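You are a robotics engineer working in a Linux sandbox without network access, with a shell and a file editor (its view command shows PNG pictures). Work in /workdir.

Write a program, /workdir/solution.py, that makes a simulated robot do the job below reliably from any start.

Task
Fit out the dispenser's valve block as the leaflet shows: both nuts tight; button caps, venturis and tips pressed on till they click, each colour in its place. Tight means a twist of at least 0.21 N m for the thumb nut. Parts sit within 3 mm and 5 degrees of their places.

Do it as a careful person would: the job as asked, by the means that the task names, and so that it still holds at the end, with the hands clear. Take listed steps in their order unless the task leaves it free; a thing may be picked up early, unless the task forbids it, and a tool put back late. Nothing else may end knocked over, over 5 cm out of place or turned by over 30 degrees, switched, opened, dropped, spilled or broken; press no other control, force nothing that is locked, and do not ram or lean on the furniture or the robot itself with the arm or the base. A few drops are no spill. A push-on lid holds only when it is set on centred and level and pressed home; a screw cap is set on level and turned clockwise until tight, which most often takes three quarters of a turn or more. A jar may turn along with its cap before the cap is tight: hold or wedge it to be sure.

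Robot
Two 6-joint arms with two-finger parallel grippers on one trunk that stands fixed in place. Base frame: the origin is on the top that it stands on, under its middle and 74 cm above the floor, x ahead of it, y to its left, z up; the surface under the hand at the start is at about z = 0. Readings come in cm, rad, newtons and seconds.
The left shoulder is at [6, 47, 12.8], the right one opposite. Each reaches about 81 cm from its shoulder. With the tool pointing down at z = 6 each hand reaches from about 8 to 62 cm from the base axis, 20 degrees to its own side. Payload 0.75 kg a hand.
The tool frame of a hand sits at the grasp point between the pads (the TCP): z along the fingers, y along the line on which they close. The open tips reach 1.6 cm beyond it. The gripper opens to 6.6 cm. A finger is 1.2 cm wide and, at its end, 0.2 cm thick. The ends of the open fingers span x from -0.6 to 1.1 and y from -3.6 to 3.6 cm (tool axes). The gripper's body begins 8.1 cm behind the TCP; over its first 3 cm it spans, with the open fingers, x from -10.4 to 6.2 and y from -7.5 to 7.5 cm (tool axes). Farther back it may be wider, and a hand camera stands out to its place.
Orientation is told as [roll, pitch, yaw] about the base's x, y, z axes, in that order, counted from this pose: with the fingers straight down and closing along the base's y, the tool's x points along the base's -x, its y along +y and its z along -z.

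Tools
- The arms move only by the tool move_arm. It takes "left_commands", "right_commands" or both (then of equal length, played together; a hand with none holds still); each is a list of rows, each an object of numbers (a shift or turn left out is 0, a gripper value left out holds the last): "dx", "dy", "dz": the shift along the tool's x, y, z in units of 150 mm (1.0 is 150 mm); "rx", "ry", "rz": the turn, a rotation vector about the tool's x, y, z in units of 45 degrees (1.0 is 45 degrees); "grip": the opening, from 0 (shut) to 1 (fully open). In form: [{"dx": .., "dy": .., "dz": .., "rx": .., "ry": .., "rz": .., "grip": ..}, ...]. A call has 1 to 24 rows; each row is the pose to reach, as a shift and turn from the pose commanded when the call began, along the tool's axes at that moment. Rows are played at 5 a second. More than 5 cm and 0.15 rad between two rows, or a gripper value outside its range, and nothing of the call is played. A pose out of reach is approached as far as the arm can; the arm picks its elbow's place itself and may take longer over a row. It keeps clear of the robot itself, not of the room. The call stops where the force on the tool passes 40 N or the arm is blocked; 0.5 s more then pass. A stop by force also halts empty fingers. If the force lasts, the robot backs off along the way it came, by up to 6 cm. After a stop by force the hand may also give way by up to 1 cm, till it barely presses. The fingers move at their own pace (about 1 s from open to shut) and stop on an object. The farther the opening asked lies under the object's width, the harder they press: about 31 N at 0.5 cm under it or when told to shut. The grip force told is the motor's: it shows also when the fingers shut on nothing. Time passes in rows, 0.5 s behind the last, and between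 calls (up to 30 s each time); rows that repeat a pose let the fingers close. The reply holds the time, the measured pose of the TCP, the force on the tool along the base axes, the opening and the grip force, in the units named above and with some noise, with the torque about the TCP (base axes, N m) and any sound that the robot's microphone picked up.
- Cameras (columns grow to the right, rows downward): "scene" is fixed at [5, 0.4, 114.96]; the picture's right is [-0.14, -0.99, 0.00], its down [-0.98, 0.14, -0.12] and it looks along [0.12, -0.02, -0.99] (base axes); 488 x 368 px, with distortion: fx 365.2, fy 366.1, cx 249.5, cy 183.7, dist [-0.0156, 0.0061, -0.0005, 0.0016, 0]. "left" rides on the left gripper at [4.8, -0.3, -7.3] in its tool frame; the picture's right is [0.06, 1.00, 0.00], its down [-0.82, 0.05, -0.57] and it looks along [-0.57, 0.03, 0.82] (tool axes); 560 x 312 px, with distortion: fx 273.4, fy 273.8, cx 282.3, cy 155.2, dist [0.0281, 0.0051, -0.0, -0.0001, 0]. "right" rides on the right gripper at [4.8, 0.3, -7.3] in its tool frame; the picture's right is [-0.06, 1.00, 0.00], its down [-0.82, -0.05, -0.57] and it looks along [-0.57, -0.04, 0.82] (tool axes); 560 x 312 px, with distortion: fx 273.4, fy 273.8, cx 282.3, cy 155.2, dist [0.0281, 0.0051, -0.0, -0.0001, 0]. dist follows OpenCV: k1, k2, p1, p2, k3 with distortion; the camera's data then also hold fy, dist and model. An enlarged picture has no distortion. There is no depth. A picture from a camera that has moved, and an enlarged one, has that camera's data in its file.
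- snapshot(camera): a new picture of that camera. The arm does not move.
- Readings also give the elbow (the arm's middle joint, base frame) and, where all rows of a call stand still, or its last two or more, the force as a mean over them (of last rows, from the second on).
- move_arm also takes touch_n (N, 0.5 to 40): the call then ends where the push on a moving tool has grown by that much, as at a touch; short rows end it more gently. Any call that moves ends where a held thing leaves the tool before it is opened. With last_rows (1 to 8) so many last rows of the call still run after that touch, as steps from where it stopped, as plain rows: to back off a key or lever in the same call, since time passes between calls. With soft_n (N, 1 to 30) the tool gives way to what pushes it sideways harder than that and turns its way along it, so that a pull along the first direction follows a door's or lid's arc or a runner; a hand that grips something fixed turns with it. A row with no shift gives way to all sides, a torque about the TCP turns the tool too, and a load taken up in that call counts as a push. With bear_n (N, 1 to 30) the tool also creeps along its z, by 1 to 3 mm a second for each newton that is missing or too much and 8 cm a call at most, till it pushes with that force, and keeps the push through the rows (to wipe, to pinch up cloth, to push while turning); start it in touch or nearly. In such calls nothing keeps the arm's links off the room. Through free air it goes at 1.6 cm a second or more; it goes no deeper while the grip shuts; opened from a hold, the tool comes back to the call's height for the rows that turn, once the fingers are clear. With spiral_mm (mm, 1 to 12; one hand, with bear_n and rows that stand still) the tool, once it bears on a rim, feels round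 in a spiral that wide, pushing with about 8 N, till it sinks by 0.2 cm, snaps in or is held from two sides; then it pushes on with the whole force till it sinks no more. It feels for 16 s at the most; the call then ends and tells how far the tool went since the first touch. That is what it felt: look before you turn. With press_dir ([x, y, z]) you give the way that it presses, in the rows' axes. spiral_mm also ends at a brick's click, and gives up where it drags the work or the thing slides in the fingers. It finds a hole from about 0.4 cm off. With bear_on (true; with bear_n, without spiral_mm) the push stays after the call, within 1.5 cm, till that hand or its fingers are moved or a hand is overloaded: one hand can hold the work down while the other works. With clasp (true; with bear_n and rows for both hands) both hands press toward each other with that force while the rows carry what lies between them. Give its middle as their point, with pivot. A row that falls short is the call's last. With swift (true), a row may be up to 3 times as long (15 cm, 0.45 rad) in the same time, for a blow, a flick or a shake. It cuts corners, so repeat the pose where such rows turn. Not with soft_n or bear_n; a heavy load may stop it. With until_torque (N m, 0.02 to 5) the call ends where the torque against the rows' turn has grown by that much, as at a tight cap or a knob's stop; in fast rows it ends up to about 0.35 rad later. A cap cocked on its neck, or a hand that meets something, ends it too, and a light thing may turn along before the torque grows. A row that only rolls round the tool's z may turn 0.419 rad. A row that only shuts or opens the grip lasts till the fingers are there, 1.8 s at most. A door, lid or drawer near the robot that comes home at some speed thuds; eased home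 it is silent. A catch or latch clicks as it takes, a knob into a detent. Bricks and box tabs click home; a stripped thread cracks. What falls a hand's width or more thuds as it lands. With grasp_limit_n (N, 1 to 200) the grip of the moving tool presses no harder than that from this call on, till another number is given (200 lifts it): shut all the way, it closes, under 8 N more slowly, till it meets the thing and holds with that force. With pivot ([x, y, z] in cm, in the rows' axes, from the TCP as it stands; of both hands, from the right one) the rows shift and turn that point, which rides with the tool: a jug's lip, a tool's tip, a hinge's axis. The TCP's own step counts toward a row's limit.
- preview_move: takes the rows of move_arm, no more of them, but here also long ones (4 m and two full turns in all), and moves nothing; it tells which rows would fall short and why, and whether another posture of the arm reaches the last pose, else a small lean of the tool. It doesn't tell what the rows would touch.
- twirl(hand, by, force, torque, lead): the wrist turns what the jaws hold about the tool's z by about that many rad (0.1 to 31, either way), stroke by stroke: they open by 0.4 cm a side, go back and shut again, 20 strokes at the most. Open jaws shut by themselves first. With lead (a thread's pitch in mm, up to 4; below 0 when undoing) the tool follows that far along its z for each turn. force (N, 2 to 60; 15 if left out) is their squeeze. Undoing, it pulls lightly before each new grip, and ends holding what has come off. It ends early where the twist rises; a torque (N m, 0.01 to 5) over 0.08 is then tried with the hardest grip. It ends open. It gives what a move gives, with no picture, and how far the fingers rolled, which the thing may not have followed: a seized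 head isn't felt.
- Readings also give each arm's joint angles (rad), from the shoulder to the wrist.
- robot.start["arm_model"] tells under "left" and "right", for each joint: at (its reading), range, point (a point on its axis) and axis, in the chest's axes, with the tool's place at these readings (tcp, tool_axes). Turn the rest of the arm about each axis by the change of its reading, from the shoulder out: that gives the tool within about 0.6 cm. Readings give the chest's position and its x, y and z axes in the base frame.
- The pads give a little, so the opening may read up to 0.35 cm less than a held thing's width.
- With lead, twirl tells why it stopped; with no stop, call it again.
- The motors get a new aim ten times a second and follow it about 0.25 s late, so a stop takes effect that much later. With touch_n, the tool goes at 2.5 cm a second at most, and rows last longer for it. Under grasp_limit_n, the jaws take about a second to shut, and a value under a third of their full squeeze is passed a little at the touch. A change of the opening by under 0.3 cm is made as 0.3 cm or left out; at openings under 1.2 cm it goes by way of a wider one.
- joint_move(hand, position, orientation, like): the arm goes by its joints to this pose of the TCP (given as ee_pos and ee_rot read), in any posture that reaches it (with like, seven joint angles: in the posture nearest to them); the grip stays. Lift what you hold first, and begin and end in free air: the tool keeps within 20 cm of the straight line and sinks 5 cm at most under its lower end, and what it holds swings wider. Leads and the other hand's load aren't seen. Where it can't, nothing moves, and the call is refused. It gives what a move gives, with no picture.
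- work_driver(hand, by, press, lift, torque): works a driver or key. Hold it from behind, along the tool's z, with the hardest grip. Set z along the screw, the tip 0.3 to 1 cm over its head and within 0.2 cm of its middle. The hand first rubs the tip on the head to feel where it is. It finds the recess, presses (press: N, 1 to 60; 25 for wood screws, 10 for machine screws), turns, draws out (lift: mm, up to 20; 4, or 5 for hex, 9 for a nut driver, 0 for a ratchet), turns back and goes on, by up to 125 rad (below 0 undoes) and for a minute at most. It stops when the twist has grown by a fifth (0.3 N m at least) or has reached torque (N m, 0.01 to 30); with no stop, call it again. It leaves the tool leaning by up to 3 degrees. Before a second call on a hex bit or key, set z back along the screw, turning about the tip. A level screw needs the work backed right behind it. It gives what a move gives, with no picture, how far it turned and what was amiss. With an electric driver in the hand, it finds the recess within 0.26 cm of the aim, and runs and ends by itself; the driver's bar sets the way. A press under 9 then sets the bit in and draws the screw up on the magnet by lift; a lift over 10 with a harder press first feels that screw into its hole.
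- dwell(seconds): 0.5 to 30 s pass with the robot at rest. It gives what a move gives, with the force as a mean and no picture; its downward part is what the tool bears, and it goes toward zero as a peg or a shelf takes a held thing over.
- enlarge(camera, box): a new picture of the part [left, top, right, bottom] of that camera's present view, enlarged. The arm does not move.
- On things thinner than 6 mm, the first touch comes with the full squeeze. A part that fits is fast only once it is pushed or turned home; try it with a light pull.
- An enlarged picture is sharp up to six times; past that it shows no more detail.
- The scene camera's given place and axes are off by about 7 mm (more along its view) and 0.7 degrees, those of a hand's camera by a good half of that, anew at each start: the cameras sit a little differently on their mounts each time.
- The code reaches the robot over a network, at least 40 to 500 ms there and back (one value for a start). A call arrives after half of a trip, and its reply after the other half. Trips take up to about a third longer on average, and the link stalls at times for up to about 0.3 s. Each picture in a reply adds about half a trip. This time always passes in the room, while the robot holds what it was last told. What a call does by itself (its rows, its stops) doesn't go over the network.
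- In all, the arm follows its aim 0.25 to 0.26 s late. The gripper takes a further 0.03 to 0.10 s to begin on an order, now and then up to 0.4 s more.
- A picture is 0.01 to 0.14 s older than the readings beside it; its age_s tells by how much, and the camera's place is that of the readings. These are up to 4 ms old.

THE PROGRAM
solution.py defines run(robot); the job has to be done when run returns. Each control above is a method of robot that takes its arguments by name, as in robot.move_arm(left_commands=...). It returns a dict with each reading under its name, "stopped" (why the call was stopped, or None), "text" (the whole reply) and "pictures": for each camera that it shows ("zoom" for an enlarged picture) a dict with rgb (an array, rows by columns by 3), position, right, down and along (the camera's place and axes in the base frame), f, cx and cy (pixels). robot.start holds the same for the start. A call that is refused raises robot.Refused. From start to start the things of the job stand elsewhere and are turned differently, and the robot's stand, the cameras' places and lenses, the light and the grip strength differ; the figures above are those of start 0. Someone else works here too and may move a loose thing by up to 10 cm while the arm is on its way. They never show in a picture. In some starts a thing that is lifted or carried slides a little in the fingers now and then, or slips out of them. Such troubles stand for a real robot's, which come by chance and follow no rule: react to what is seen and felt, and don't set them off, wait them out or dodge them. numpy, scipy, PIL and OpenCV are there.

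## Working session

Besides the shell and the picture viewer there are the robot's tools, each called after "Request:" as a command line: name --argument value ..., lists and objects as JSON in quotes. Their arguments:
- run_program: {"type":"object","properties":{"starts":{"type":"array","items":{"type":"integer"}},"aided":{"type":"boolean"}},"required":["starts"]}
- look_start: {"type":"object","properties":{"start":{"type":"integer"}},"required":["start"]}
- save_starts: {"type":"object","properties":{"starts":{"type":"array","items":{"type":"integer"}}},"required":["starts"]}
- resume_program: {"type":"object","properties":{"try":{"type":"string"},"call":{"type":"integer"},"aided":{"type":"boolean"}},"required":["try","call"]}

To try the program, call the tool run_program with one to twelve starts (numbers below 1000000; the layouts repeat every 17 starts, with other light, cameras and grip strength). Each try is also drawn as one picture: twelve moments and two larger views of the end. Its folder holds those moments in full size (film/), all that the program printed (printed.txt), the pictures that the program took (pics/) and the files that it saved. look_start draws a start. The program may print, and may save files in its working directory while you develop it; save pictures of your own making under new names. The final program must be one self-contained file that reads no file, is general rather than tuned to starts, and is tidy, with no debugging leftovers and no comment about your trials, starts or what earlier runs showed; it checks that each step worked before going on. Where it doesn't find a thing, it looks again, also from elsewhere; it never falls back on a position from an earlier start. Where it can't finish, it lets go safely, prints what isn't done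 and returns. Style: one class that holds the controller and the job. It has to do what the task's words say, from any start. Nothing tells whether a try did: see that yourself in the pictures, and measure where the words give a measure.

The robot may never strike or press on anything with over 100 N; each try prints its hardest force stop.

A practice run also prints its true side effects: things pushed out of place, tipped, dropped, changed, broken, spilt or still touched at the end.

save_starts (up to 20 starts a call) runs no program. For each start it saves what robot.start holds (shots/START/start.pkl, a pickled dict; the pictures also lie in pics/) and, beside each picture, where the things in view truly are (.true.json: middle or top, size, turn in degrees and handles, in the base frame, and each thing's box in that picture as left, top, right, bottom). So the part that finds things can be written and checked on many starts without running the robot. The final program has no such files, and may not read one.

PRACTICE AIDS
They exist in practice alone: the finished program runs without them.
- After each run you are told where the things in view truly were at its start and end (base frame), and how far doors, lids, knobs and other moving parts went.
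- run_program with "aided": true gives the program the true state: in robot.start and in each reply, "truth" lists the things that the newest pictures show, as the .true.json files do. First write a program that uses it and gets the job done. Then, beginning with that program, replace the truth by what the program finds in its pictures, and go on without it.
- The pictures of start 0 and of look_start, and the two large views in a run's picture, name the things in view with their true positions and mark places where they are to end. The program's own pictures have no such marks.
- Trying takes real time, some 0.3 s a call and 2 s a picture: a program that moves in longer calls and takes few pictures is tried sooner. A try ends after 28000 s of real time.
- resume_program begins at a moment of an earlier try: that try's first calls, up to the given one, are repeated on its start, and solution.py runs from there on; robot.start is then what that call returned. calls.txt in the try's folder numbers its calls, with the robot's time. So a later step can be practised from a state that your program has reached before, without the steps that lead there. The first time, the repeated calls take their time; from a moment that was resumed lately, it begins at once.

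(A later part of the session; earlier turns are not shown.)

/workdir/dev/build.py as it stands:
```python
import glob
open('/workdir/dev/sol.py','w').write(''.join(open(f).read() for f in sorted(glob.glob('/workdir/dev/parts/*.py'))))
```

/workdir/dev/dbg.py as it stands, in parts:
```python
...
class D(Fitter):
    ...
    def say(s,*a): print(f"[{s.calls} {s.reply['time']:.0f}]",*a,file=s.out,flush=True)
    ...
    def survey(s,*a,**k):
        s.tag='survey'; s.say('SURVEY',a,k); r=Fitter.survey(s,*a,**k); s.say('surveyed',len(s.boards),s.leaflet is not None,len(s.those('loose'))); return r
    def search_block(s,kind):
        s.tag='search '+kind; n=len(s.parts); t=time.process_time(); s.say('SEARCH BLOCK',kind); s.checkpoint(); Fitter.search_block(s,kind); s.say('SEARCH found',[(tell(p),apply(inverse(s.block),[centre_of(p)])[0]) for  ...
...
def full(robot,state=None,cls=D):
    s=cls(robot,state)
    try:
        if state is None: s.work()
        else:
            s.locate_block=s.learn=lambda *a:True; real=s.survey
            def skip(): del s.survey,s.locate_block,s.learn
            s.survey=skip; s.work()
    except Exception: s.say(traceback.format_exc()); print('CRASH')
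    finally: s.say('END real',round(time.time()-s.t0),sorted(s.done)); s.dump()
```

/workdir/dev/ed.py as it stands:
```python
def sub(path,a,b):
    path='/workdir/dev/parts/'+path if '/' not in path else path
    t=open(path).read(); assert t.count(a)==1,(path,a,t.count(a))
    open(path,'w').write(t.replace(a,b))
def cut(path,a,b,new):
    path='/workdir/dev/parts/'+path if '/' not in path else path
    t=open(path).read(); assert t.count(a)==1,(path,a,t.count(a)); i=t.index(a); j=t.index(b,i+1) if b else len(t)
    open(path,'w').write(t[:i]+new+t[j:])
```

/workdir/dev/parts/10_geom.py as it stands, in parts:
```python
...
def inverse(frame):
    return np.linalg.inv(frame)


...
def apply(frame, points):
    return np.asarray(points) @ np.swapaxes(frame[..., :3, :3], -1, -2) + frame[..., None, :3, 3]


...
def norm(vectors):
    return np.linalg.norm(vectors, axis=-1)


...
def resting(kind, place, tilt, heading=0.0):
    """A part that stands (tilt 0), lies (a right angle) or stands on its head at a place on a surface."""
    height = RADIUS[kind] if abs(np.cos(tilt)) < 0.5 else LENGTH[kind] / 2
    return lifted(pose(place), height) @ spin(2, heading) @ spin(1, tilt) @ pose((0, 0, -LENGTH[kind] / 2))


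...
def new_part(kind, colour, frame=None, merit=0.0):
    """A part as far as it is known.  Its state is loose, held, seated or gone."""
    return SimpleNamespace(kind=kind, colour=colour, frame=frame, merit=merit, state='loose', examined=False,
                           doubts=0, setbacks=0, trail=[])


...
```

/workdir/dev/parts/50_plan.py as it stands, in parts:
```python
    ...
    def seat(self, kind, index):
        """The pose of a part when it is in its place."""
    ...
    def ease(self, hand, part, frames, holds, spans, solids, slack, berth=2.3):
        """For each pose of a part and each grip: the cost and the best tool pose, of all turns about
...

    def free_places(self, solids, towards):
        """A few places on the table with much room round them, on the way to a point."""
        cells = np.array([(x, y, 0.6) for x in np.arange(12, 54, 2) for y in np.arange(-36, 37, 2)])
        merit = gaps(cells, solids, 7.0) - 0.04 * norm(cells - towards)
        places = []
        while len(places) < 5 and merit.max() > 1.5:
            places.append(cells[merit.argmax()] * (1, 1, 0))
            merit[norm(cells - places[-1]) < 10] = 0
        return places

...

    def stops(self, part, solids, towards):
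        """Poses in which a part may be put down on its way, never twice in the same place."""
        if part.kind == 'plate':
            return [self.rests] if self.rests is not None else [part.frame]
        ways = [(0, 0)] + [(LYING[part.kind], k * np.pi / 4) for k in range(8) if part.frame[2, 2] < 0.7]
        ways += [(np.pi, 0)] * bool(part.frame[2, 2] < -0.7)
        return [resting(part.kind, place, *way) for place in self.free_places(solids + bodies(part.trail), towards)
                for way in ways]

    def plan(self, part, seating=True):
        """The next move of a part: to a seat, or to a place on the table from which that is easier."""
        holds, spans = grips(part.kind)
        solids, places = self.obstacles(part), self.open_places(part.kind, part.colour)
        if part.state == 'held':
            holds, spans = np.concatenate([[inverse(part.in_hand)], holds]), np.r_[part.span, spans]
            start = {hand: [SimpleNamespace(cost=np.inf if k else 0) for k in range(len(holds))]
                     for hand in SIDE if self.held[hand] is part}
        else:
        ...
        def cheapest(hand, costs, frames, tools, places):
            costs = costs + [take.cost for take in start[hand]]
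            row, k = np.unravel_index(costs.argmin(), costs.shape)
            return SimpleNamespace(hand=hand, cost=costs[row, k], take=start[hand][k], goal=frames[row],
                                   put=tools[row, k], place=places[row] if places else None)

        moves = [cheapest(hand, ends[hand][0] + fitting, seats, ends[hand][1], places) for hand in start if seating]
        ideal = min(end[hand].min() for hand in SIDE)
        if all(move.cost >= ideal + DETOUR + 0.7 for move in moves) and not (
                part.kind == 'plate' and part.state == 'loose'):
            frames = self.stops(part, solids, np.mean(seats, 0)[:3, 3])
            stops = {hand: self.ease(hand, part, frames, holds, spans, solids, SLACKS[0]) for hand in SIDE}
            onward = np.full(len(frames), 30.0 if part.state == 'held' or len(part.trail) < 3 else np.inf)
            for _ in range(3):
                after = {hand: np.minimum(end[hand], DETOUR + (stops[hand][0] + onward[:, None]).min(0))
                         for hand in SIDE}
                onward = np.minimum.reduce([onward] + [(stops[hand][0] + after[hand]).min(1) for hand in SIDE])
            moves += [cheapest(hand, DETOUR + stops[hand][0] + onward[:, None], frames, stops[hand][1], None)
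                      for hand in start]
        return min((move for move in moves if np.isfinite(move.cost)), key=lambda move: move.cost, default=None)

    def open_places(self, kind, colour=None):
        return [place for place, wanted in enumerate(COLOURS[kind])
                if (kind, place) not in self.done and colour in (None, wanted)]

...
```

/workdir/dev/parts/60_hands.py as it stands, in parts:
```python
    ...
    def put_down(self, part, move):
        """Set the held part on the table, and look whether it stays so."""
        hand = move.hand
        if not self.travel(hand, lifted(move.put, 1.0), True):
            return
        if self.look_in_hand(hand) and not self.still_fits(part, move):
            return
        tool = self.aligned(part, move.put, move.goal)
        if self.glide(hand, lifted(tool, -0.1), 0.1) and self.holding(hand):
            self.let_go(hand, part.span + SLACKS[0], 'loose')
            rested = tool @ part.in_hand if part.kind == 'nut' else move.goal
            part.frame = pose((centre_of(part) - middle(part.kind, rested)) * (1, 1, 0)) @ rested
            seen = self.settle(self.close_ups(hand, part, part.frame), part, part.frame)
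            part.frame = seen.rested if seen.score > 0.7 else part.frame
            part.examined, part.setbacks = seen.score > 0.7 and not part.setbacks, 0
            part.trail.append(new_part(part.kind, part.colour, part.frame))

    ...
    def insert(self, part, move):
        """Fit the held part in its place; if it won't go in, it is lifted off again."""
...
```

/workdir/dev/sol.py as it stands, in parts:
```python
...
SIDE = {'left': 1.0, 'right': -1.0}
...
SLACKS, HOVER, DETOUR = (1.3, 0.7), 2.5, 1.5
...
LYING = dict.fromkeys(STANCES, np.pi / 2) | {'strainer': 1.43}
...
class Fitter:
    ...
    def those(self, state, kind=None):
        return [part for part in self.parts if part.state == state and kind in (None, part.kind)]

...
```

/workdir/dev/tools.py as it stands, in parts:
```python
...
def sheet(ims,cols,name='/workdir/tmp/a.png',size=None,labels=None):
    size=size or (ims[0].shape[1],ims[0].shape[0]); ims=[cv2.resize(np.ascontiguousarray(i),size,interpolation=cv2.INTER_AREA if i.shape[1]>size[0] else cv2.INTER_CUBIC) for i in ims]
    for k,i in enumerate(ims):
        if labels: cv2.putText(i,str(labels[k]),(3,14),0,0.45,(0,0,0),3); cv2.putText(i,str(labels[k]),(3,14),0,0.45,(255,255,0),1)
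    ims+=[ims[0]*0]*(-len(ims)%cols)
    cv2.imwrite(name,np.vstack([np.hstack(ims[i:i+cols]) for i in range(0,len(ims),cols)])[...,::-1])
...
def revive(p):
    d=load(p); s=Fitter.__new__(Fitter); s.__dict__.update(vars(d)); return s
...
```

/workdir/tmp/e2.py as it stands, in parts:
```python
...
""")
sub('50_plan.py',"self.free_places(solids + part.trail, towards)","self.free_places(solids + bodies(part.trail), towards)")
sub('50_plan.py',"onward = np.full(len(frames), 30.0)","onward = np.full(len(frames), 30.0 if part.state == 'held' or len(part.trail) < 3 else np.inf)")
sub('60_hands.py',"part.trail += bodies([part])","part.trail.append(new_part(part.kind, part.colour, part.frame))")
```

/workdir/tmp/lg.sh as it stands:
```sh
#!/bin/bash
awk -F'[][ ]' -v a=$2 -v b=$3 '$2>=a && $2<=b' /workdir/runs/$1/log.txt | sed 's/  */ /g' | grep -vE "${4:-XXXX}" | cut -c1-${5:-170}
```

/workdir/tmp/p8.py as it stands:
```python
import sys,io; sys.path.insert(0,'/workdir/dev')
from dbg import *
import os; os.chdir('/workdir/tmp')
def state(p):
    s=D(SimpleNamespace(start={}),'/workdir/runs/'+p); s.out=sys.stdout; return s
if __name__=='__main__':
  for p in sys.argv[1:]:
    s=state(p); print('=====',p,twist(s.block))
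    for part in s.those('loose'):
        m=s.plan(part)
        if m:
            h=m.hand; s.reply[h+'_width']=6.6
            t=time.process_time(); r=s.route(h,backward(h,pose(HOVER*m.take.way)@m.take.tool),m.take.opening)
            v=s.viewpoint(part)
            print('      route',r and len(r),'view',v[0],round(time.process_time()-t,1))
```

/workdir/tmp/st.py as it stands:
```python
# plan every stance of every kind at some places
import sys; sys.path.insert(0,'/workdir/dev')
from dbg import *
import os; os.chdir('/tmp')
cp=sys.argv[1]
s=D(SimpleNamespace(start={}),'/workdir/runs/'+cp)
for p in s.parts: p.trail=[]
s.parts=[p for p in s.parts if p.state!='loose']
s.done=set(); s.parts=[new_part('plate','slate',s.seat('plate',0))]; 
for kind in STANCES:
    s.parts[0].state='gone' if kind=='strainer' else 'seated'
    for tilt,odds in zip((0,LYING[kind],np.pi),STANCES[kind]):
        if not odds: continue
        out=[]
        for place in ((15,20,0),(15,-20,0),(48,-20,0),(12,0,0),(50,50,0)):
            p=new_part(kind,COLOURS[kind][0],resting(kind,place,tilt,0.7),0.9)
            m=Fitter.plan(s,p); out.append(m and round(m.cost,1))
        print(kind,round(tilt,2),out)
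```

View /workdir/tmp/a.png

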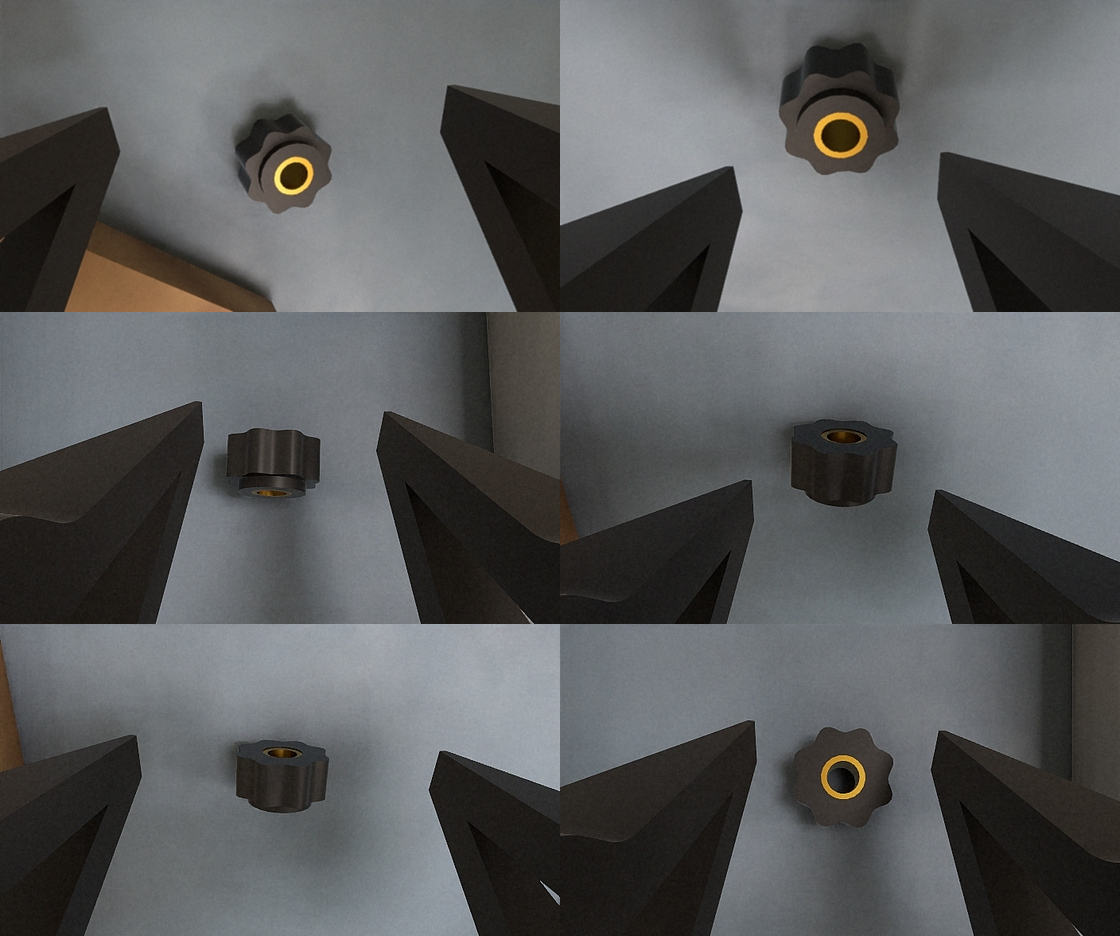

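```bash
cd /workdir && cat > tmp/e3.py <<'EOF'
import sys; sys.path.insert(0,'dev')
from ed import *
sub('50_plan.py','''    def free_places(self, solids, towards):
        """A few places''','''    def free_places(self, solids, towards, count=5):
        """Some places''')
sub('50_plan.py',"while len(places) < 5 and","while len(places) < count and")
sub('50_plan.py',"merit[norm(cells - places[-1]) < 10] = 0","merit[norm(cells - places[-1]) < 22 / count ** 0.5] = 0")
cut('50_plan.py','    def stops(self','    def plan(self','''    def stops(self, part, solids, count):
        """Poses in which a part may be put down on its way, and the cost of each: more where it was before."""
        if part.kind == 'plate':
            return [self.rests if self.rests is not None else part.frame], np.full(1, DETOUR)
        ways = [(0, 0)] + [(LYING[part.kind], k * np.pi / 4) for k in range(8) if part.frame[2, 2] < 0.7]
        ways += [(np.pi, 0)] * bool(part.frame[2, 2] < -0.7)
        towards = np.mean([self.seat(part.kind, place) for place in self.open_places(part.kind, part.colour)], 0)
        frames = [resting(part.kind, place, *way) for place in self.free_places(solids, towards[:3, 3], count)
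                  for way in ways]
        return frames, DETOUR + 2.0 * np.array([sum(norm((frame - old)[:3, 2:].T) @ (3, 1) < 2.5 for old in part.trail)
                                                for frame in frames])

''')
cut('50_plan.py',"        if all(move.cost >= ideal + DETOUR","        return min((move for move","""        for count, enough in ((5, ideal + DETOUR + 0.7), (16, 10)):
            if any(move.cost < enough for move in moves) or (part.kind, part.state) == ('plate', 'loose'):
                break
            frames, detour = self.stops(part, solids, count)
            stops = {hand: self.ease(hand, part, frames, holds, spans, solids, SLACKS[0]) for hand in SIDE}
            onward = detour + (30 if part.state == 'held' or len(part.trail) < 6 else np.inf)
            for _ in range(3):
                after = {hand: np.minimum(end[hand], (stops[hand][0] + onward[:, None]).min(0)) for hand in SIDE}
                onward = np.minimum.reduce([onward] + [detour + (stops[hand][0] + after[hand]).min(1) for hand in SIDE])
            moves += [cheapest(hand, stops[hand][0] + onward[:, None], frames, stops[hand][1], None) for hand in start]
""")
sub('60_hands.py',"part.trail.append(new_part(part.kind, part.colour, part.frame))","part.trail.append(move.goal)")
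EOF
python tmp/e3.py && python dev/build.py && python tmp/st.py 036_start39/$(ls runs/036_start39 | grep cp | sort -V | head -1) | sed 's/np.float64//g'; ls runs/037_start49 | grep cp | sort -V | tr '\n' ' '; cat > tmp/p9.py <<'EOF'
import sys; sys.path.insert(0,'/workdir/tmp')
from p8 import *
s=state(sys.argv[1])
for p in s.parts: p.trail=[]
for p in s.those('loose',sys.argv[2]): s.plan(p)
EOF
python tmp/p9.py 037_start49/cp368.pkl nut;  python tmp/p9.py 037_start49/cp310.pkl nut
```

```text
strainer 0 [(0.2), (0.3), (0.1), (0.9), (0.1)]
strainer 1.43 [(1.7), (2.9), (3.0), (2.4), (1.6)]
strainer 3.14 [(4.7), (6.0), (6.0), (4.9), (4.6)]
nut 0 [(0.4), (0.5), (0.1), (2.5), (0.1)]
nut 1.57 [(4.5), (4.9), (4.6), (4.1), (3.2)]
nut 3.14 [(6.2), (5.9), (6.0), (6.6), (5.9)]
cap 0 [(0.2), (0.9), (0.8), (0.9), (0.1)]
cap 1.57 [(3.5), (6.2), (6.6), (3.4), (3.0)]
cap 3.14 [(5.4), (8.7), (8.7), (5.8), (5.4)]
venturi 0 [(0.2), (0.3), (0.1), (0.9), (0.1)]
venturi 1.57 [(3.0), (3.5), (4.2), (3.1), (3.0)]
tip 0 [(0.2), (0.7), (0.7), (0.9), (0.1)]
tip 1.57 [(3.0), (4.5), (7.0), (3.2), (3.1)]
tip 3.14 [(6.0), (8.6), (8.6), (6.0), (5.9)]
cp113.pkl cp144.pkl cp167.pkl cp200.pkl cp221.pkl cp243.pkl cp310.pkl cp368.pkl cp428.pkl cp446.pkl cp450.pkl cp540.pkl cp675.pkl cp678.pkl cp769.pkl cp824.pkl cp852.pkl cp879.pkl cp909.pkl cp978.pkl cp1041.pkl cp1103.pkl cp1143.pkl cp1218.pkl cp1263.pkl cp1311.pkl [368 710] PLAN nut/black[20.2 32.   1.4]L-90:0.77 left 3.6 53 open 4.0 way 0 turn 0 put 38 [42. 14.  0.] [0. 0. 1.] None 0.3s
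[310 610] PLAN nut/black[ 33.  -49.2   0.8]^:0.77 right 4.6 23 open 4.0 way 0 turn 0 put 23 [14. -2.  0.] [0. 0. 1.] None 0.2s
```

```bash
cd /workdir && tmp/lg.sh 037_start43 100 120 'block|nudge|push|in hand' 1300 | head -2; tmp/lg.sh 037_start43 255 410 'block|nudge|push|in hand|roll|TEXT' 300 | head -30; echo; tmp/lg.sh 037_start44 224 400 'block|nudge|push|in hand|roll|TEXT' 300 | head -30;echo; tmp/lg.sh 037_start51 725 810 'block|nudge|push|in hand|roll|TEXT' 300 | head -30
```

```text
[112 236] NOTE route 5
[256 516] let go [1.3, 0.3, 3.2] [ 33.45 -15.89 4.09] [ 0.04 -0.04 57. ]
[258 516] on seat 0.93 164 0.1
[258 516] STEP END strainer True
[258 516] STEP plate
[258 516] checkpoint plate real 1422
[258 516] EXAMINE plate/slate[45.1 -6.4 1.7]^:1.00
[261 527] revise - ['nut/black[37.7 -4.8 0.8]^:0.53'] + []
[261 527] identify True plate/slate[45.1 -6.4 1.7]^:1.00 [ 0.03 -0. 0. ] [0.92, 0.8]
[261 527] identify True tip/pink[ 37.4 -10.8 0.8]L178:0.86 [-0.14 0.11 0. ] [0.77, 0.7, 0.6]
[261 527] PLAN plate/slate[45.1 -6.4 1.7]^:1.00 right 0.1 0 open 6.6 way 0 turn 0 put 0 [32.01 -6.04 6.72] [0. 0. 1.] 0 0.0s
[267 544] take held [0.96] [-0.08 -0.08 0. ] w 5.33 29.0 [0.2, 0.6, -1.8]
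[278 563] enter True 0.03
[281 568] let go [0.3, 1.4, 5.6] [31.99 -5.99 6.74] [-0.21 0.08 57. ]
[282 568] on seat 0.89 129 0.09
[282 568] STEP END plate True
[282 568] STEP nut
[282 568] checkpoint nut real 1447
[282 568] EXAMINE nut/black[ 34. -28.2 0.8]^:0.80
[285 573] revise - [] + []
[285 573] identify True nut/black[ 34.1 -28.2 2.5]^:0.80 [-0. -0.82 1.8 ] [0.91, 0.7, 0.6]
[285 573] PLAN nut/black[ 34.1 -28.2 2.5]^:0.80 right 0.1 0 open 4.0 way 0 turn 0 put 0 [ 32.04 -20.66 7.52] [0. 0. 1.] 1 0.1s
[291 586] take held [0.92] [-0.02 -0.05 0. ] w 2.48 28.7 [0.2, -0.4, -1.9]
[301 601] enter True 0.73
[349 732] let go [1.0, 1.3, 0.6] [ 32.17 -20.63 7.48] [-0.07 -0.01 57. ]
[351 732] on seat 0.87 322 -0.11
[351 732] SURVEY (32, 0.1) {}
[401 841] revise - [] + ['nut/black[38.4 -4.8 0.8]^:0.69']
[401 841] surveyed 2 True 13
[401 841] EXAMINE nut/black[38.4 -4.8 0.8]^:0.69
[406 868] revise - [] + ['strainer/pale[43. -5.4 1.2]L165:0.58']

[224 468] NOTE travel failed right [ 34.38 -16.18 9.15] [22.68 7.2 14.36]
[224 468] LOOK FOR strainer/pale[15.9 14. 1.4]^:0.82 [22.68 7.2 14.36] 4
[224 468] SURVEY () {'place': array([22.68, 7.2 , 14.36]), 'radius': 15}
[233 487] revise - [] + ['strainer/pale[12.6 4.8 1.1]L-45:0.53']
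[233 487] surveyed 2 True 17
[233 487] SEARCH BLOCK strainer
[250 527] SEARCH found [] 19s
[250 527] SURVEY () {}
[306 681] revise - [] + []
[306 681] surveyed 2 True 17
[306 681] LOOK end False
[306 681] EXAMINE strainer/pale[12.6 4.8 1.1]L-45:0.53
[309 698] revise - [] + []
[309 698] identify True strainer/pale[13.5 3.9 1.1]L134:0.53 [ 1.28 -0.81 0. ] [0.95, 0.9, 0.5]
[309 698] PLAN strainer/pale[13.5 3.9 1.1]L134:0.75 right 5.2 23 open 3.6 way 0 turn 0 put 27 [ 14. -14.66 0.96] [-0. -0.99 0.14] None 0.3s
[316 718] take held [0.87] [-0.1 -0.02 0. ] w 2.18 32.7 [0.1, -1.9, -1.9]
[324 734] let go [1.1, 2.2, -0.4] [ 14.02 -14.55 0.97] [ -0.08 -56.46 7.82]
[326 734] put loose True [0.87] [-0.22 0.18 0. ]
[326 734] PLAN strainer/pale[ 13.8 -15.8 1.2]L-92:0.75 right 2.1 46 open 3.6 way 0 turn 0 put 38 [ 33.66 -15.99 3.84] [0. 0. 1.] 3 0.1s
[333 749] take held [0.95] [-0.1 0.01 0. ] w 2.11 32.8 [0.2, 0.1, -1.6]
[344 773] STIR 0.18-> [-0.02 -0.02 -0.31] [2.5, 1.8, -1.4]
[347 779] enter True 0.15
[350 784] let go [-2.7, -0.5, 8.9] [ 33.73 -15.86 4.02] [-0.21 -0.54 57. ]
[352 784] on seat 1.0 160 0.08
[352 784] STEP END strainer True
[352 784] STEP plate
[352 784] checkpoint plate real 1549
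[352 784] EXAMINE plate/slate[44.4 -5.8 1.5]^:1.00
[354 789] revise - [] + []
[354 789] identify True plate/slate[44.4 -5.7 1.5]^:1.00 [0. 0.07 0. ] [0.78, 0.6]

[726 1484] let go [-0.1, 0.9, 20.1] [ 27.9 -16.6 4.08] [-0.09 -0.15 57. ]
[728 1484] on seat 0.8 230 0.17
[728 1484] EXAMINE venturi/black[36.3 13.9 1.1]L-15:0.76
[733 1497] revise - [] + []
[733 1497] identify True venturi/black[36.2 13.8 1.1]L-21:0.76 [-0.16 -0.12 0. ] [0.89, 0.6, 0.5]
[733 1497] identify False venturi/black[37.5 14. 2.9]L-15:0.47 [0. 0. 0.] [0.48, 0.4, 0.3]
[733 1497] PLAN venturi/black[36.2 13.8 1.1]L-21:0.76 NONE 0.5s
[733 1497] EXAMINE venturi/black[30.6 14. 1.1]L-90:0.53
[736 1508] revise - [] + []
[736 1508] identify False venturi/black[30.6 14. 1.1]L-90:0.53 [0. 0. 0.] [0.39, 0.3, 0.2]
[736 1508] EXAMINE venturi/black[30.6 14. 1.1]L-90:0.53
[739 1518] revise - ['venturi/black[37.5 14. 2.9]L-15:0.47'] + []
[739 1518] identify False venturi/black[30.6 14. 1.1]L-90:0.53 [0. 0. 0.] [0.38, 0.3, 0.2]
[739 1518] SURVEY (32, 0.1) {}
[790 1638] revise - [] + []
[790 1638] surveyed 2 True 5
[790 1638] PLAN venturi/black[36.2 13.8 1.1]L-21:0.76 left 7.6 38 open 3.0 way 20 turn 0 put 52 [ 14. -20. 0.] [0. 0. 1.] None 0.4s
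[799 1665] take held [0.92] [ 0.06 -0.11 0. ] w 2.13 33.4 [0.0, 0.2, -0.3]
[807 1682] let go [0.8, -3.0, 1.2] [ 13.97 -20.14 0.31] [-0.2 0.37 57. ]
[809 1682] put loose True [0.89] [-0.28 0.07 0. ]
[809 1682] PLAN venturi/black[ 13.7 -19.9 2.8]^:0.76 right 0.3 15 open 3.6 way 0 turn 0 put 15 [27.95 -9.96 4.02] [0. 0. 1.] 2 0.1s
```

```bash
cd /workdir && cat > solution.py <<'EOF'
import sys
sys.path.insert(0,'/workdir/dev')
from drop import *
def run(robot): full(robot,None,PlateDrop)
EOF
cat >> dev/drop.py <<'EOF'
    def look_for(s,p,at,n):
        if p.kind!='plate': return D.look_for(s,p,at,n)
        s.survey(place=at,radius=15); s.search_block('plate')
        s.say('TRUTH',[(apply(inverse(s.block),[t['centre']])[0],t['yaw'],t['tilt'],t['size']) for t in s.reply.get('truth',[]) if 'plate' in t['name']])
        raise SystemExit
EOF
python - <<'EOF'
s=open('/workdir/dev/dbg.py').read()
s=s.replace("    except Exception: s.say","    except SystemExit: pass\n    except Exception: s.say")
open('/workdir/dev/dbg.py','w').write(s)
EOF
```

```text
(no output)
```

Request:
run_program --starts '[55,56,57,58,59,60,61,62]' --aided true

```text
start 55: the program ran to its end; ended at 503 s after 293 calls; force stops 0; side effects: metering tip on the floor; picture: runs/038_start55/film.png
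truly, at the start (base frame, cm): inlet strainer middle [46.6, 30.6, 1.4], turned 136.0 degrees; inlet strainer middle [22.8, 20.6, 1.4], turned 104.0 degrees; inlet strainer middle [48.3, 16.9, 1.4], turned 81.0 degrees; inlet strainer middle [22.9, 28.4, 1.4], turned 3.0 degrees; retaining plate middle [45.4, -11.2, 1.8], turned -91.0 degrees; venturi middle [35.4, 42.4, 1.2], turned -39.0 degrees; metering tip middle [38.4, -23.6, 0.8], turned 104.0 degrees; button cap middle [49.6, -22.7, 0.9], turned 13.0 degrees; venturi middle [18.0, 14.8, 1.2], turned 78.0 degrees; metering tip middle [21.5, -36.3, 0.8], turned 158.0 degrees; button cap middle [27.7, -52.7, 0.9], turned -170.0 degrees; venturi middle [16.2, 33.2, 1.2], turned 23.0 degrees; metering tip middle [46.7, -34.0, 0.8], turned 80.0 degrees; button cap middle [29.8, -35.1, 2.7], turned 0.0 degrees; venturi middle [27.0, 24.2, 1.2], turned 85.0 degrees; metering tip middle [36.5, -54.1, 0.7], turned -7.0 degrees
truly, at the end (base frame, cm): inlet strainer middle [33.5, 3.4, 5.5], turned 150.0 degrees; inlet strainer middle [33.5, -3.2, 5.5], turned -151.0 degrees; inlet strainer middle [33.5, -9.8, 5.5], turned 64.0 degrees; inlet strainer middle [33.5, -16.4, 5.5], turned 3.0 degrees; retaining plate middle [47.2, -6.7, 1.8], turned -102.0 degrees; venturi middle [35.4, 42.4, 1.2], turned -39.0 degrees; metering tip middle [48.1, -102.1, -73.2], turned -54.0 degrees; button cap middle [51.8, -23.2, 0.9], turned 23.0 degrees; venturi middle [18.0, 14.8, 1.2], turned 78.0 degrees; metering tip middle [21.5, -36.3, 0.8], turned 158.0 degrees; button cap middle [27.7, -52.7, 0.9], turned -170.0 degrees; venturi middle [16.2, 33.2, 1.2], turned 23.0 degrees; metering tip middle [46.7, -34.0, 0.8], turned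 80.0 degrees; venturi middle [27.0, 24.2, 1.2], turned 85.0 degrees; metering tip middle [36.5, -54.1, 0.7], turned -7.0 degrees; button cap middle [46.7, -51.6, 0.9], turned 128.0 degrees

start 56: the program ran to its end; ended at 467 s after 258 calls; force stops 0; side effects: none; picture: runs/038_start56/film.png
truly, at the start (base frame, cm): inlet strainer middle [45.8, 50.3, 1.4], turned 110.0 degrees; inlet strainer middle [50.3, 17.5, 1.4], turned 7.0 degrees; inlet strainer middle [20.0, 28.8, 1.4], turned -25.0 degrees; inlet strainer middle [55.7, 29.7, 1.4], turned -95.0 degrees; retaining plate middle [44.5, 3.5, 1.8], turned -90.0 degrees; venturi middle [23.7, 49.6, 1.2], turned 135.0 degrees; venturi middle [45.8, 26.8, 1.2], turned -176.0 degrees; metering tip middle [25.6, -35.8, 0.8], turned -121.0 degrees; button cap middle [25.4, -20.5, 0.9], turned -142.0 degrees; venturi middle [41.2, 22.5, 1.2], turned 76.0 degrees; metering tip middle [45.9, -35.9, 0.8], turned 169.0 degrees; button cap middle [39.8, -14.1, 0.9], turned -148.0 degrees; venturi middle [51.3, 35.9, 1.2], turned 73.0 degrees; metering tip middle [46.3, -39.6, 0.7], turned -1.0 degrees; button cap middle [50.6, -1.4, 0.9], turned -151.0 degrees; thumb nut middle [50.1, -13.3, 0.8], turned -24.0 degrees
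truly, at the end (base frame, cm): inlet strainer middle [33.5, 0.2, 5.5], turned 66.0 degrees; inlet strainer middle [33.5, 13.4, 5.5], turned -10.0 degrees; inlet strainer middle [33.5, -6.4, 5.5], turned -116.0 degrees; inlet strainer middle [33.5, 6.8, 5.5], turned -19.0 degrees; retaining plate middle [28.0, 3.5, 6.5], turned -90.0 degrees; venturi middle [23.7, 49.6, 1.2], turned 135.0 degrees; metering tip middle [39.8, -44.7, 0.7], turned -70.0 degrees; button cap middle [49.3, -23.7, 0.9], turned 99.0 degrees; venturi middle [45.8, 26.8, 1.2], turned -176.0 degrees; metering tip middle [25.6, -35.8, 0.8], turned -121.0 degrees; button cap middle [25.4, -20.5, 0.9], turned -142.0 degrees; venturi middle [41.2, 22.5, 1.2], turned 76.0 degrees; metering tip middle [45.9, -35.9, 0.8], turned 169.0 degrees; button cap middle [39.8, -14.1, 0.9], turned -148.0 degrees; venturi middle [51.3, 35.9, 1.2], turned 73.0 degrees; metering tip middle [46.3, -39.6, 0.7], turned -1.0 degrees

start 57: the program ran to its end; ended at 491 s after 271 calls; force stops 0; side effects: none; picture: runs/038_start57/film.png
truly, at the start (base frame, cm): inlet strainer middle [16.5, 38.4, 1.4], turned -18.0 degrees; inlet strainer middle [41.9, 28.4, 1.4], turned 167.0 degrees; inlet strainer middle [34.7, 12.3, 1.4], turned -51.0 degrees; inlet strainer middle [35.4, 18.4, 1.4], turned 154.0 degrees; retaining plate middle [42.1, -1.9, 1.8], turned -95.0 degrees; venturi middle [29.5, 19.5, 1.2], turned -9.0 degrees; venturi middle [40.3, 22.9, 1.2], turned 163.0 degrees; metering tip middle [32.3, 7.4, 0.8], turned -165.0 degrees; button cap middle [42.7, -42.7, 0.9], turned 25.0 degrees; venturi middle [9.2, 28.6, 1.2], turned -171.0 degrees; metering tip middle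 [43.0, -26.7, 0.8], turned -75.0 degrees; button cap middle [19.5, -26.9, 0.9], turned 16.0 degrees; venturi middle [48.8, 25.0, 1.2], turned 55.0 degrees; metering tip middle [32.6, -17.1, 0.8], turned -47.0 degrees; button cap middle [31.5, -26.7, 2.7], turned 62.0 degrees; thumb nut middle [37.0, -22.1, 0.8], turned -105.0 degrees
truly, at the end (base frame, cm): inlet strainer middle [28.5, -11.4, 5.5], turned 114.0 degrees; inlet strainer middle [28.5, 8.4, 5.5], turned -22.0 degrees; inlet strainer middle [28.5, 1.8, 5.5], turned -141.0 degrees; retaining plate middle [27.1, -1.5, 7.3], turned -90.0 degrees; venturi middle [29.5, 19.5, 1.2], turned -9.0 degrees; button cap middle [28.5, -48.2, 0.9], turned 44.0 degrees; venturi middle [40.3, 22.9, 1.2], turned 163.0 degrees; metering tip middle [32.3, 7.4, 0.8], turned -165.0 degrees; button cap middle [42.7, -42.7, 0.9], turned 25.0 degrees; venturi middle [9.2, 28.6, 1.2], turned -171.0 degrees; metering tip middle [43.0, -26.7, 0.8], turned -75.0 degrees; button cap middle [19.5, -26.9, 0.9], turned 16.0 degrees; venturi middle [48.8, 25.0, 1.2], turned 55.0 degrees; metering tip middle [32.6, -17.1, 0.8], turned -47.0 degrees; thumb nut middle [21.7, -36.7, 0.8], turned -80.0 degrees; thumb nut middle [37.0, -22.1, 0.8], turned -105.0 degrees

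start 58: the program ran to its end; ended at 535 s after 267 calls; force stops 0; side effects: none; picture: runs/038_start58/film.png
truly, at the start (base frame, cm): inlet strainer middle [20.7, 51.2, 1.4], turned 28.0 degrees; inlet strainer middle [55.0, 33.2, 1.4], turned -21.0 degrees; inlet strainer middle [12.7, 34.0, 1.4], turned 76.0 degrees; inlet strainer middle [27.8, 27.6, 1.4], turned 142.0 degrees; retaining plate middle [46.5, 1.7, 1.8], turned -82.0 degrees; venturi middle [22.1, 21.3, 1.2], turned -3.0 degrees; metering tip middle [36.6, -9.5, 0.7], turned 179.0 degrees; button cap middle [46.1, -19.7, 0.9], turned -76.0 degrees; venturi middle [46.1, 38.3, 1.2], turned -12.0 degrees; metering tip middle [23.3, -28.0, 0.7], turned -147.0 degrees; button cap middle [32.4, -45.5, 1.3], turned 171.0 degrees; venturi middle [12.6, 21.3, 1.2], turned 105.0 degrees; metering tip middle [52.2, -27.3, 0.8], turned 12.0 degrees; button cap middle [39.8, -33.5, 2.7], turned -112.0 degrees; venturi middle [52.1, 44.4, 1.2], turned -3.0 degrees; metering tip middle [50.6, -22.9, 0.7], turned -7.0 degrees
truly, at the end (base frame, cm): inlet strainer middle [33.5, 13.4, 5.5], turned -111.0 degrees; inlet strainer middle [33.5, 0.2, 5.5], turned -158.0 degrees; retaining plate middle [31.5, 3.5, 9.0], turned -90.0 degrees; venturi middle [22.1, 21.3, 1.2], turned -3.0 degrees; metering tip middle [36.6, -9.5, 0.7], turned 179.0 degrees; venturi middle [46.1, 38.3, 1.2], turned -12.0 degrees; metering tip middle [23.3, -28.0, 0.7], turned -147.0 degrees; button cap middle [32.4, -45.5, 1.3], turned 171.0 degrees; venturi middle [12.6, 21.3, 1.2], turned 105.0 degrees; button cap middle [39.8, -33.5, 2.7], turned -112.0 degrees; venturi middle [52.1, 44.4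, 1.2], turned -3.0 degrees; metering tip middle [50.6, -22.9, 0.7], turned -7.0 degrees; button cap middle [25.6, -40.6, 0.9], turned -98.0 degrees; thumb nut middle [25.6, -19.0, 0.8], turned 113.0 degrees; thumb nut middle [39.1, -44.3, 0.8], turned -152.0 degrees; venturi board middle [36.5, 36.0, 0.9], turned -90.0 degrees

start 59: the program ran to its end; ended at 472 s after 257 calls; force stops 0; side effects: none; picture: runs/038_start59/film.png
truly, at the start (base frame, cm): inlet strainer middle [21.2, 44.0, 1.4], turned 48.0 degrees; inlet strainer middle [46.5, 33.0, 1.4], turned -30.0 degrees; inlet strainer middle [7.6, 11.0, 1.4], turned -123.0 degrees; inlet strainer middle [30.5, 10.4, 1.4], turned -151.0 degrees; retaining plate middle [32.2, -11.2, 1.8], turned -85.0 degrees; venturi middle [15.6, 31.6, 1.2], turned 101.0 degrees; button cap middle [30.8, -44.2, 2.7], turned -23.0 degrees; metering tip middle [36.6, -35.9, 0.8], turned -107.0 degrees; button cap middle [40.2, -25.3, 0.9], turned 3.0 degrees; venturi middle [39.0, 16.6, 1.2], turned -99.0 degrees; metering tip middle [12.0, -23.9, 0.8], turned 65.0 degrees; button cap middle [23.6, -27.1, 0.9], turned -13.0 degrees; venturi middle [1.6, 25.6, 1.2], turned 34.0 degrees; metering tip middle [38.4, -40.2, 0.8], turned -13.0 degrees; button cap middle [13.3, -36.3, 0.9], turned 157.0 degrees; thumb nut middle [37.6, -48.1, 0.8], turned -174.0 degrees
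truly, at the end (base frame, cm): inlet strainer middle [23.5, -16.4, 5.5], turned 95.0 degrees; inlet strainer middle [23.5, 3.4, 5.5], turned 30.0 degrees; inlet strainer middle [23.5, -9.8, 5.5], turned -95.0 degrees; inlet strainer middle [23.5, -3.2, 5.5], turned 149.0 degrees; retaining plate middle [15.8, -7.0, 6.0], turned -90.0 degrees; venturi middle [15.6, 31.6, 1.2], turned 101.0 degrees; metering tip middle [19.6, -29.3, 0.7], turned -75.0 degrees; button cap middle [30.8, -44.2, 2.7], turned -23.0 degrees; venturi middle [44.0, 43.3, 1.2], turned -154.0 degrees; metering tip middle [36.6, -35.9, 0.8], turned -107.0 degrees; button cap middle [40.2, -25.3, 0.9], turned 3.0 degrees; venturi middle [39.0, 16.6, 1.2], turned -99.0 degrees; metering tip middle [12.0, -23.9, 0.8], turned 65.0 degrees; button cap middle [23.6, -27.1, 0.9], turned -13.0 degrees; venturi middle [1.6, 25.6, 1.2], turned 34.0 degrees; metering tip middle [38.4, -40.2, 0.8], turned -13.0 degrees

start 60: the program ran to its end; ended at 477 s after 275 calls; force stops 0; side effects: none; picture: runs/038_start60/film.png
truly, at the start (base frame, cm): inlet strainer middle [37.7, 8.2, 1.4], turned 124.0 degrees; inlet strainer middle [41.2, 12.8, 1.4], turned 120.0 degrees; inlet strainer middle [48.4, 12.8, 1.4], turned -5.0 degrees; retaining plate middle [45.3, -7.1, 1.8], turned -89.0 degrees; venturi middle [22.6, 39.5, 1.2], turned -149.0 degrees; metering tip middle [26.1, -40.8, 0.7], turned -82.0 degrees; button cap middle [21.9, -28.5, 0.9], turned -135.0 degrees; venturi middle [22.4, 15.6, 1.2], turned -39.0 degrees; metering tip middle [48.1, -35.5, 0.7], turned -56.0 degrees; button cap middle [47.9, -49.5, 0.9], turned -157.0 degrees; venturi middle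 [19.2, 31.9, 1.2], turned 3.0 degrees; metering tip middle [21.8, -37.0, 0.7], turned -60.0 degrees; button cap middle [31.4, -44.7, 2.7], turned 111.0 degrees; venturi middle [25.2, 25.9, 1.2], turned 174.0 degrees; metering tip middle [37.6, -11.4, 0.8], turned 88.0 degrees; button cap middle [50.4, -43.2, 0.9], turned 15.0 degrees
truly, at the end (base frame, cm): inlet strainer middle [33.5, -9.8, 5.5], turned -86.0 degrees; inlet strainer middle [33.5, 3.4, 5.5], turned 152.0 degrees; inlet strainer middle [33.5, -16.4, 5.5], turned 123.0 degrees; inlet strainer middle [33.5, -3.2, 5.5], turned 54.0 degrees; retaining plate middle [46.6, -5.9, 1.8], turned -78.0 degrees; venturi middle [22.6, 39.5, 1.2], turned -149.0 degrees; metering tip middle [26.1, -40.8, 0.7], turned -82.0 degrees; button cap middle [21.9, -28.5, 0.9], turned -135.0 degrees; venturi middle [22.4, 15.6, 1.2], turned -39.0 degrees; venturi middle [19.2, 31.9, 1.2], turned 3.0 degrees; metering tip middle [21.8, -37.0, 0.7], turned -60.0 degrees; button cap middle [31.4, -44.7, 2.7], turned 111.0 degrees; venturi middle [25.2, 25.9, 1.2], turned 174.0 degrees; metering tip middle [37.5, -11.0, 0.8], turned 101.0 degrees; thumb nut middle [38.9, -5.3, 0.8], turned -104.0 degrees; thumb nut middle [34.0, -28.7, 2.6], turned -123.0 degrees

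start 61: the program ran to its end; ended at 630 s after 274 calls; force stops 0; side effects: none; picture: runs/038_start61/film.png
truly, at the start (base frame, cm): inlet strainer middle [57.6, 24.2, 1.4], turned -158.0 degrees; inlet strainer middle [24.5, 27.1, 1.4], turned -113.0 degrees; inlet strainer middle [63.6, 16.6, 1.4], turned -41.0 degrees; inlet strainer middle [15.2, 12.8, 1.4], turned 160.0 degrees; retaining plate middle [44.3, -6.3, 1.8], turned -85.0 degrees; venturi middle [27.3, 44.1, 1.2], turned -17.0 degrees; metering tip middle [35.0, -24.1, 0.8], turned -86.0 degrees; button cap middle [49.5, -39.0, 0.9], turned 14.0 degrees; venturi middle [18.9, 35.5, 1.2], turned 140.0 degrees; metering tip middle [48.8, -26.9, 0.7], turned -34.0 degrees; button cap middle [50.3, -47.1, 0.9], turned -125.0 degrees; venturi middle [51.4, 18.5, 1.2], turned 120.0 degrees; metering tip middle [49.9, -30.6, 0.8], turned -21.0 degrees; button cap middle [22.5, -25.3, 0.9], turned -63.0 degrees; venturi middle [57.1, 30.3, 1.2], turned 106.0 degrees; metering tip middle [26.5, -28.2, 0.7], turned -143.0 degrees
truly, at the end (base frame, cm): inlet strainer middle [33.5, -3.2, 5.5], turned -98.0 degrees; inlet strainer middle [33.5, -9.8, 5.5], turned -85.0 degrees; inlet strainer middle [33.5, -16.4, 5.5], turned 175.0 degrees; retaining plate middle [31.3, -6.4, 9.3], turned -91.0 degrees; venturi middle [27.3, 44.1, 1.2], turned -17.0 degrees; metering tip middle [35.0, -24.1, 0.8], turned -86.0 degrees; button cap middle [49.5, -39.0, 0.9], turned 14.0 degrees; venturi middle [18.9, 35.5, 1.2], turned 140.0 degrees; metering tip middle [48.8, -26.9, 0.7], turned -34.0 degrees; button cap middle [50.3, -47.1, 0.9], turned -125.0 degrees; venturi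 middle [51.4, 18.5, 1.2], turned 120.0 degrees; metering tip middle [49.9, -30.6, 0.8], turned -21.0 degrees; button cap middle [22.5, -25.3, 0.9], turned -63.0 degrees; venturi middle [57.1, 30.3, 1.2], turned 106.0 degrees; metering tip middle [26.5, -28.2, 0.7], turned -143.0 degrees; button cap middle [22.3, -31.8, 0.9], turned 5.0 degrees

start 62: the program ran to its end; ended at 739 s after 362 calls; force stops 0; side effects: none; picture: runs/038_start62/film.png
truly, at the start (base frame, cm): inlet strainer middle [49.2, 15.5, 1.4], turned 60.0 degrees; inlet strainer middle [50.7, 30.5, 1.4], turned 55.0 degrees; inlet strainer middle [51.0, 10.1, 1.4], turned 93.0 degrees; inlet strainer middle [37.4, 12.3, 1.4], turned -37.0 degrees; retaining plate middle [43.2, -9.4, 1.8], turned -89.0 degrees; venturi middle [18.4, 17.4, 1.2], turned 171.0 degrees; metering tip middle [36.6, -18.3, 0.7], turned 174.0 degrees; button cap middle [25.7, -47.6, 0.9], turned 28.0 degrees; venturi middle [20.9, 25.1, 1.2], turned 4.0 degrees; metering tip middle [25.5, -41.7, 0.7], turned 174.0 degrees; button cap middle [41.6, -50.8, 1.3], turned 177.0 degrees; venturi middle [28.9, 14.2, 1.2], turned 163.0 degrees; metering tip middle [26.4, -38.1, 0.8], turned -78.0 degrees; button cap middle [50.3, -7.3, 0.9], turned -98.0 degrees; venturi middle [44.1, 10.8, 1.2], turned 2.0 degrees; metering tip middle [46.9, -44.3, 0.7], turned 15.0 degrees
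truly, at the end (base frame, cm): inlet strainer middle [33.5, -16.4, 5.5], turned -61.0 degrees; inlet strainer middle [33.5, 3.5, 5.5], turned 99.0 degrees; inlet strainer middle [33.5, -3.2, 5.5], turned 98.0 degrees; inlet strainer middle [33.5, -9.8, 5.5], turned 21.0 degrees; retaining plate middle [40.0, -6.5, 1.8], turned -86.0 degrees; venturi middle [18.4, 17.4, 1.2], turned 171.0 degrees; metering tip middle [36.7, -18.2, 0.7], turned 161.0 degrees; venturi middle [20.9, 25.1, 1.2], turned 4.0 degrees; metering tip middle [25.5, -41.7, 0.7], turned 174.0 degrees; button cap middle [41.6, -50.8, 1.3], turned 177.0 degrees; venturi middle [28.9, 14.2, 1.2], turned 163.0 degrees; metering tip middle [26.4, -38.1, 0.8], turned -78.0 degrees; button cap middle [50.3, -7.3, 0.9], turned -98.0 degrees; venturi middle [44.1, 10.8, 1.2], turned 68.0 degrees; metering tip middle [46.9, -44.3, 0.7], turned 15.0 degrees; button cap middle [50.6, -14.8, 0.9], turned 25.0 degrees
```

```bash
cd /workdir && for n in 55 56 57 58 59 60 61 62; do echo == $n; grep -A8 "DROPPED" runs/038_start$n/log.txt | grep -E "DROPPED|TRUTH|surveyed|revise" | cut -c1-220; done; python - <<'EOF'
import sys; sys.path.insert(0,'/workdir/dev')
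from tools import *
ims=[];lab=[]
for n in (56,58,59,61,62,55):
    s=revive(f'038_start{n}/D.pkl'); S=[sh for sh in s.shots if sh.tag=='search plate']
    for sh in (S[0],S[-2]): ims.append(sh.rgb); lab.append(n)
sheet(ims,4,size=(420,234),labels=lab)
EOF
```

```text
== 55
[265 446] DROPPED plate slate [4.37 0.42 7.7 ]
[276 471] revise - ['cap/blue[ 49.1 -22.7   0.9]^:0.93', 'tip/orange[ 37.8 -23.7   0.8]L-135:0.83'] + ['cap/blue[ 51.3 -23.5   0.9]^:0.87']
[276 471] surveyed 2 True 16
== 56
[231 411] DROPPED plate slate [-0.32 -0.2   8.03]
[240 430] revise - [] + []
[240 430] surveyed 2 True 19
== 57
[242 431] DROPPED plate slate [1.28 0.16 8.32]
[254 458] revise - [] + []
[254 458] surveyed 2 True 14
== 58
[235 459] DROPPED plate slate [ 0.85 -0.32  8.96]
[249 491] revise - [] + []
[249 491] surveyed 2 True 14
== 59
[230 418] DROPPED plate slate [-0.52 -0.41  7.71]
[239 434] revise - [] + []
[239 434] surveyed 2 True 15
== 60
[249 426] DROPPED plate slate [2.37 0.37 7.78]
[258 445] revise - [] + ['nut/black[ 34.1 -27.8   2.5]^:0.75']
[258 445] surveyed 2 True 17
== 61
[246 561] DROPPED plate slate [0.91 0.55 8.53]
[257 588] revise - [] + []
[257 588] surveyed 2 True 15
== 62
[335 681] DROPPED plate slate [9.04 0.29 8.29]
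[345 703] revise - [] + ['strainer/pale[ 14.1 -14.9   1.4]^:0.60']
[345 703] surveyed 2 True 16
```

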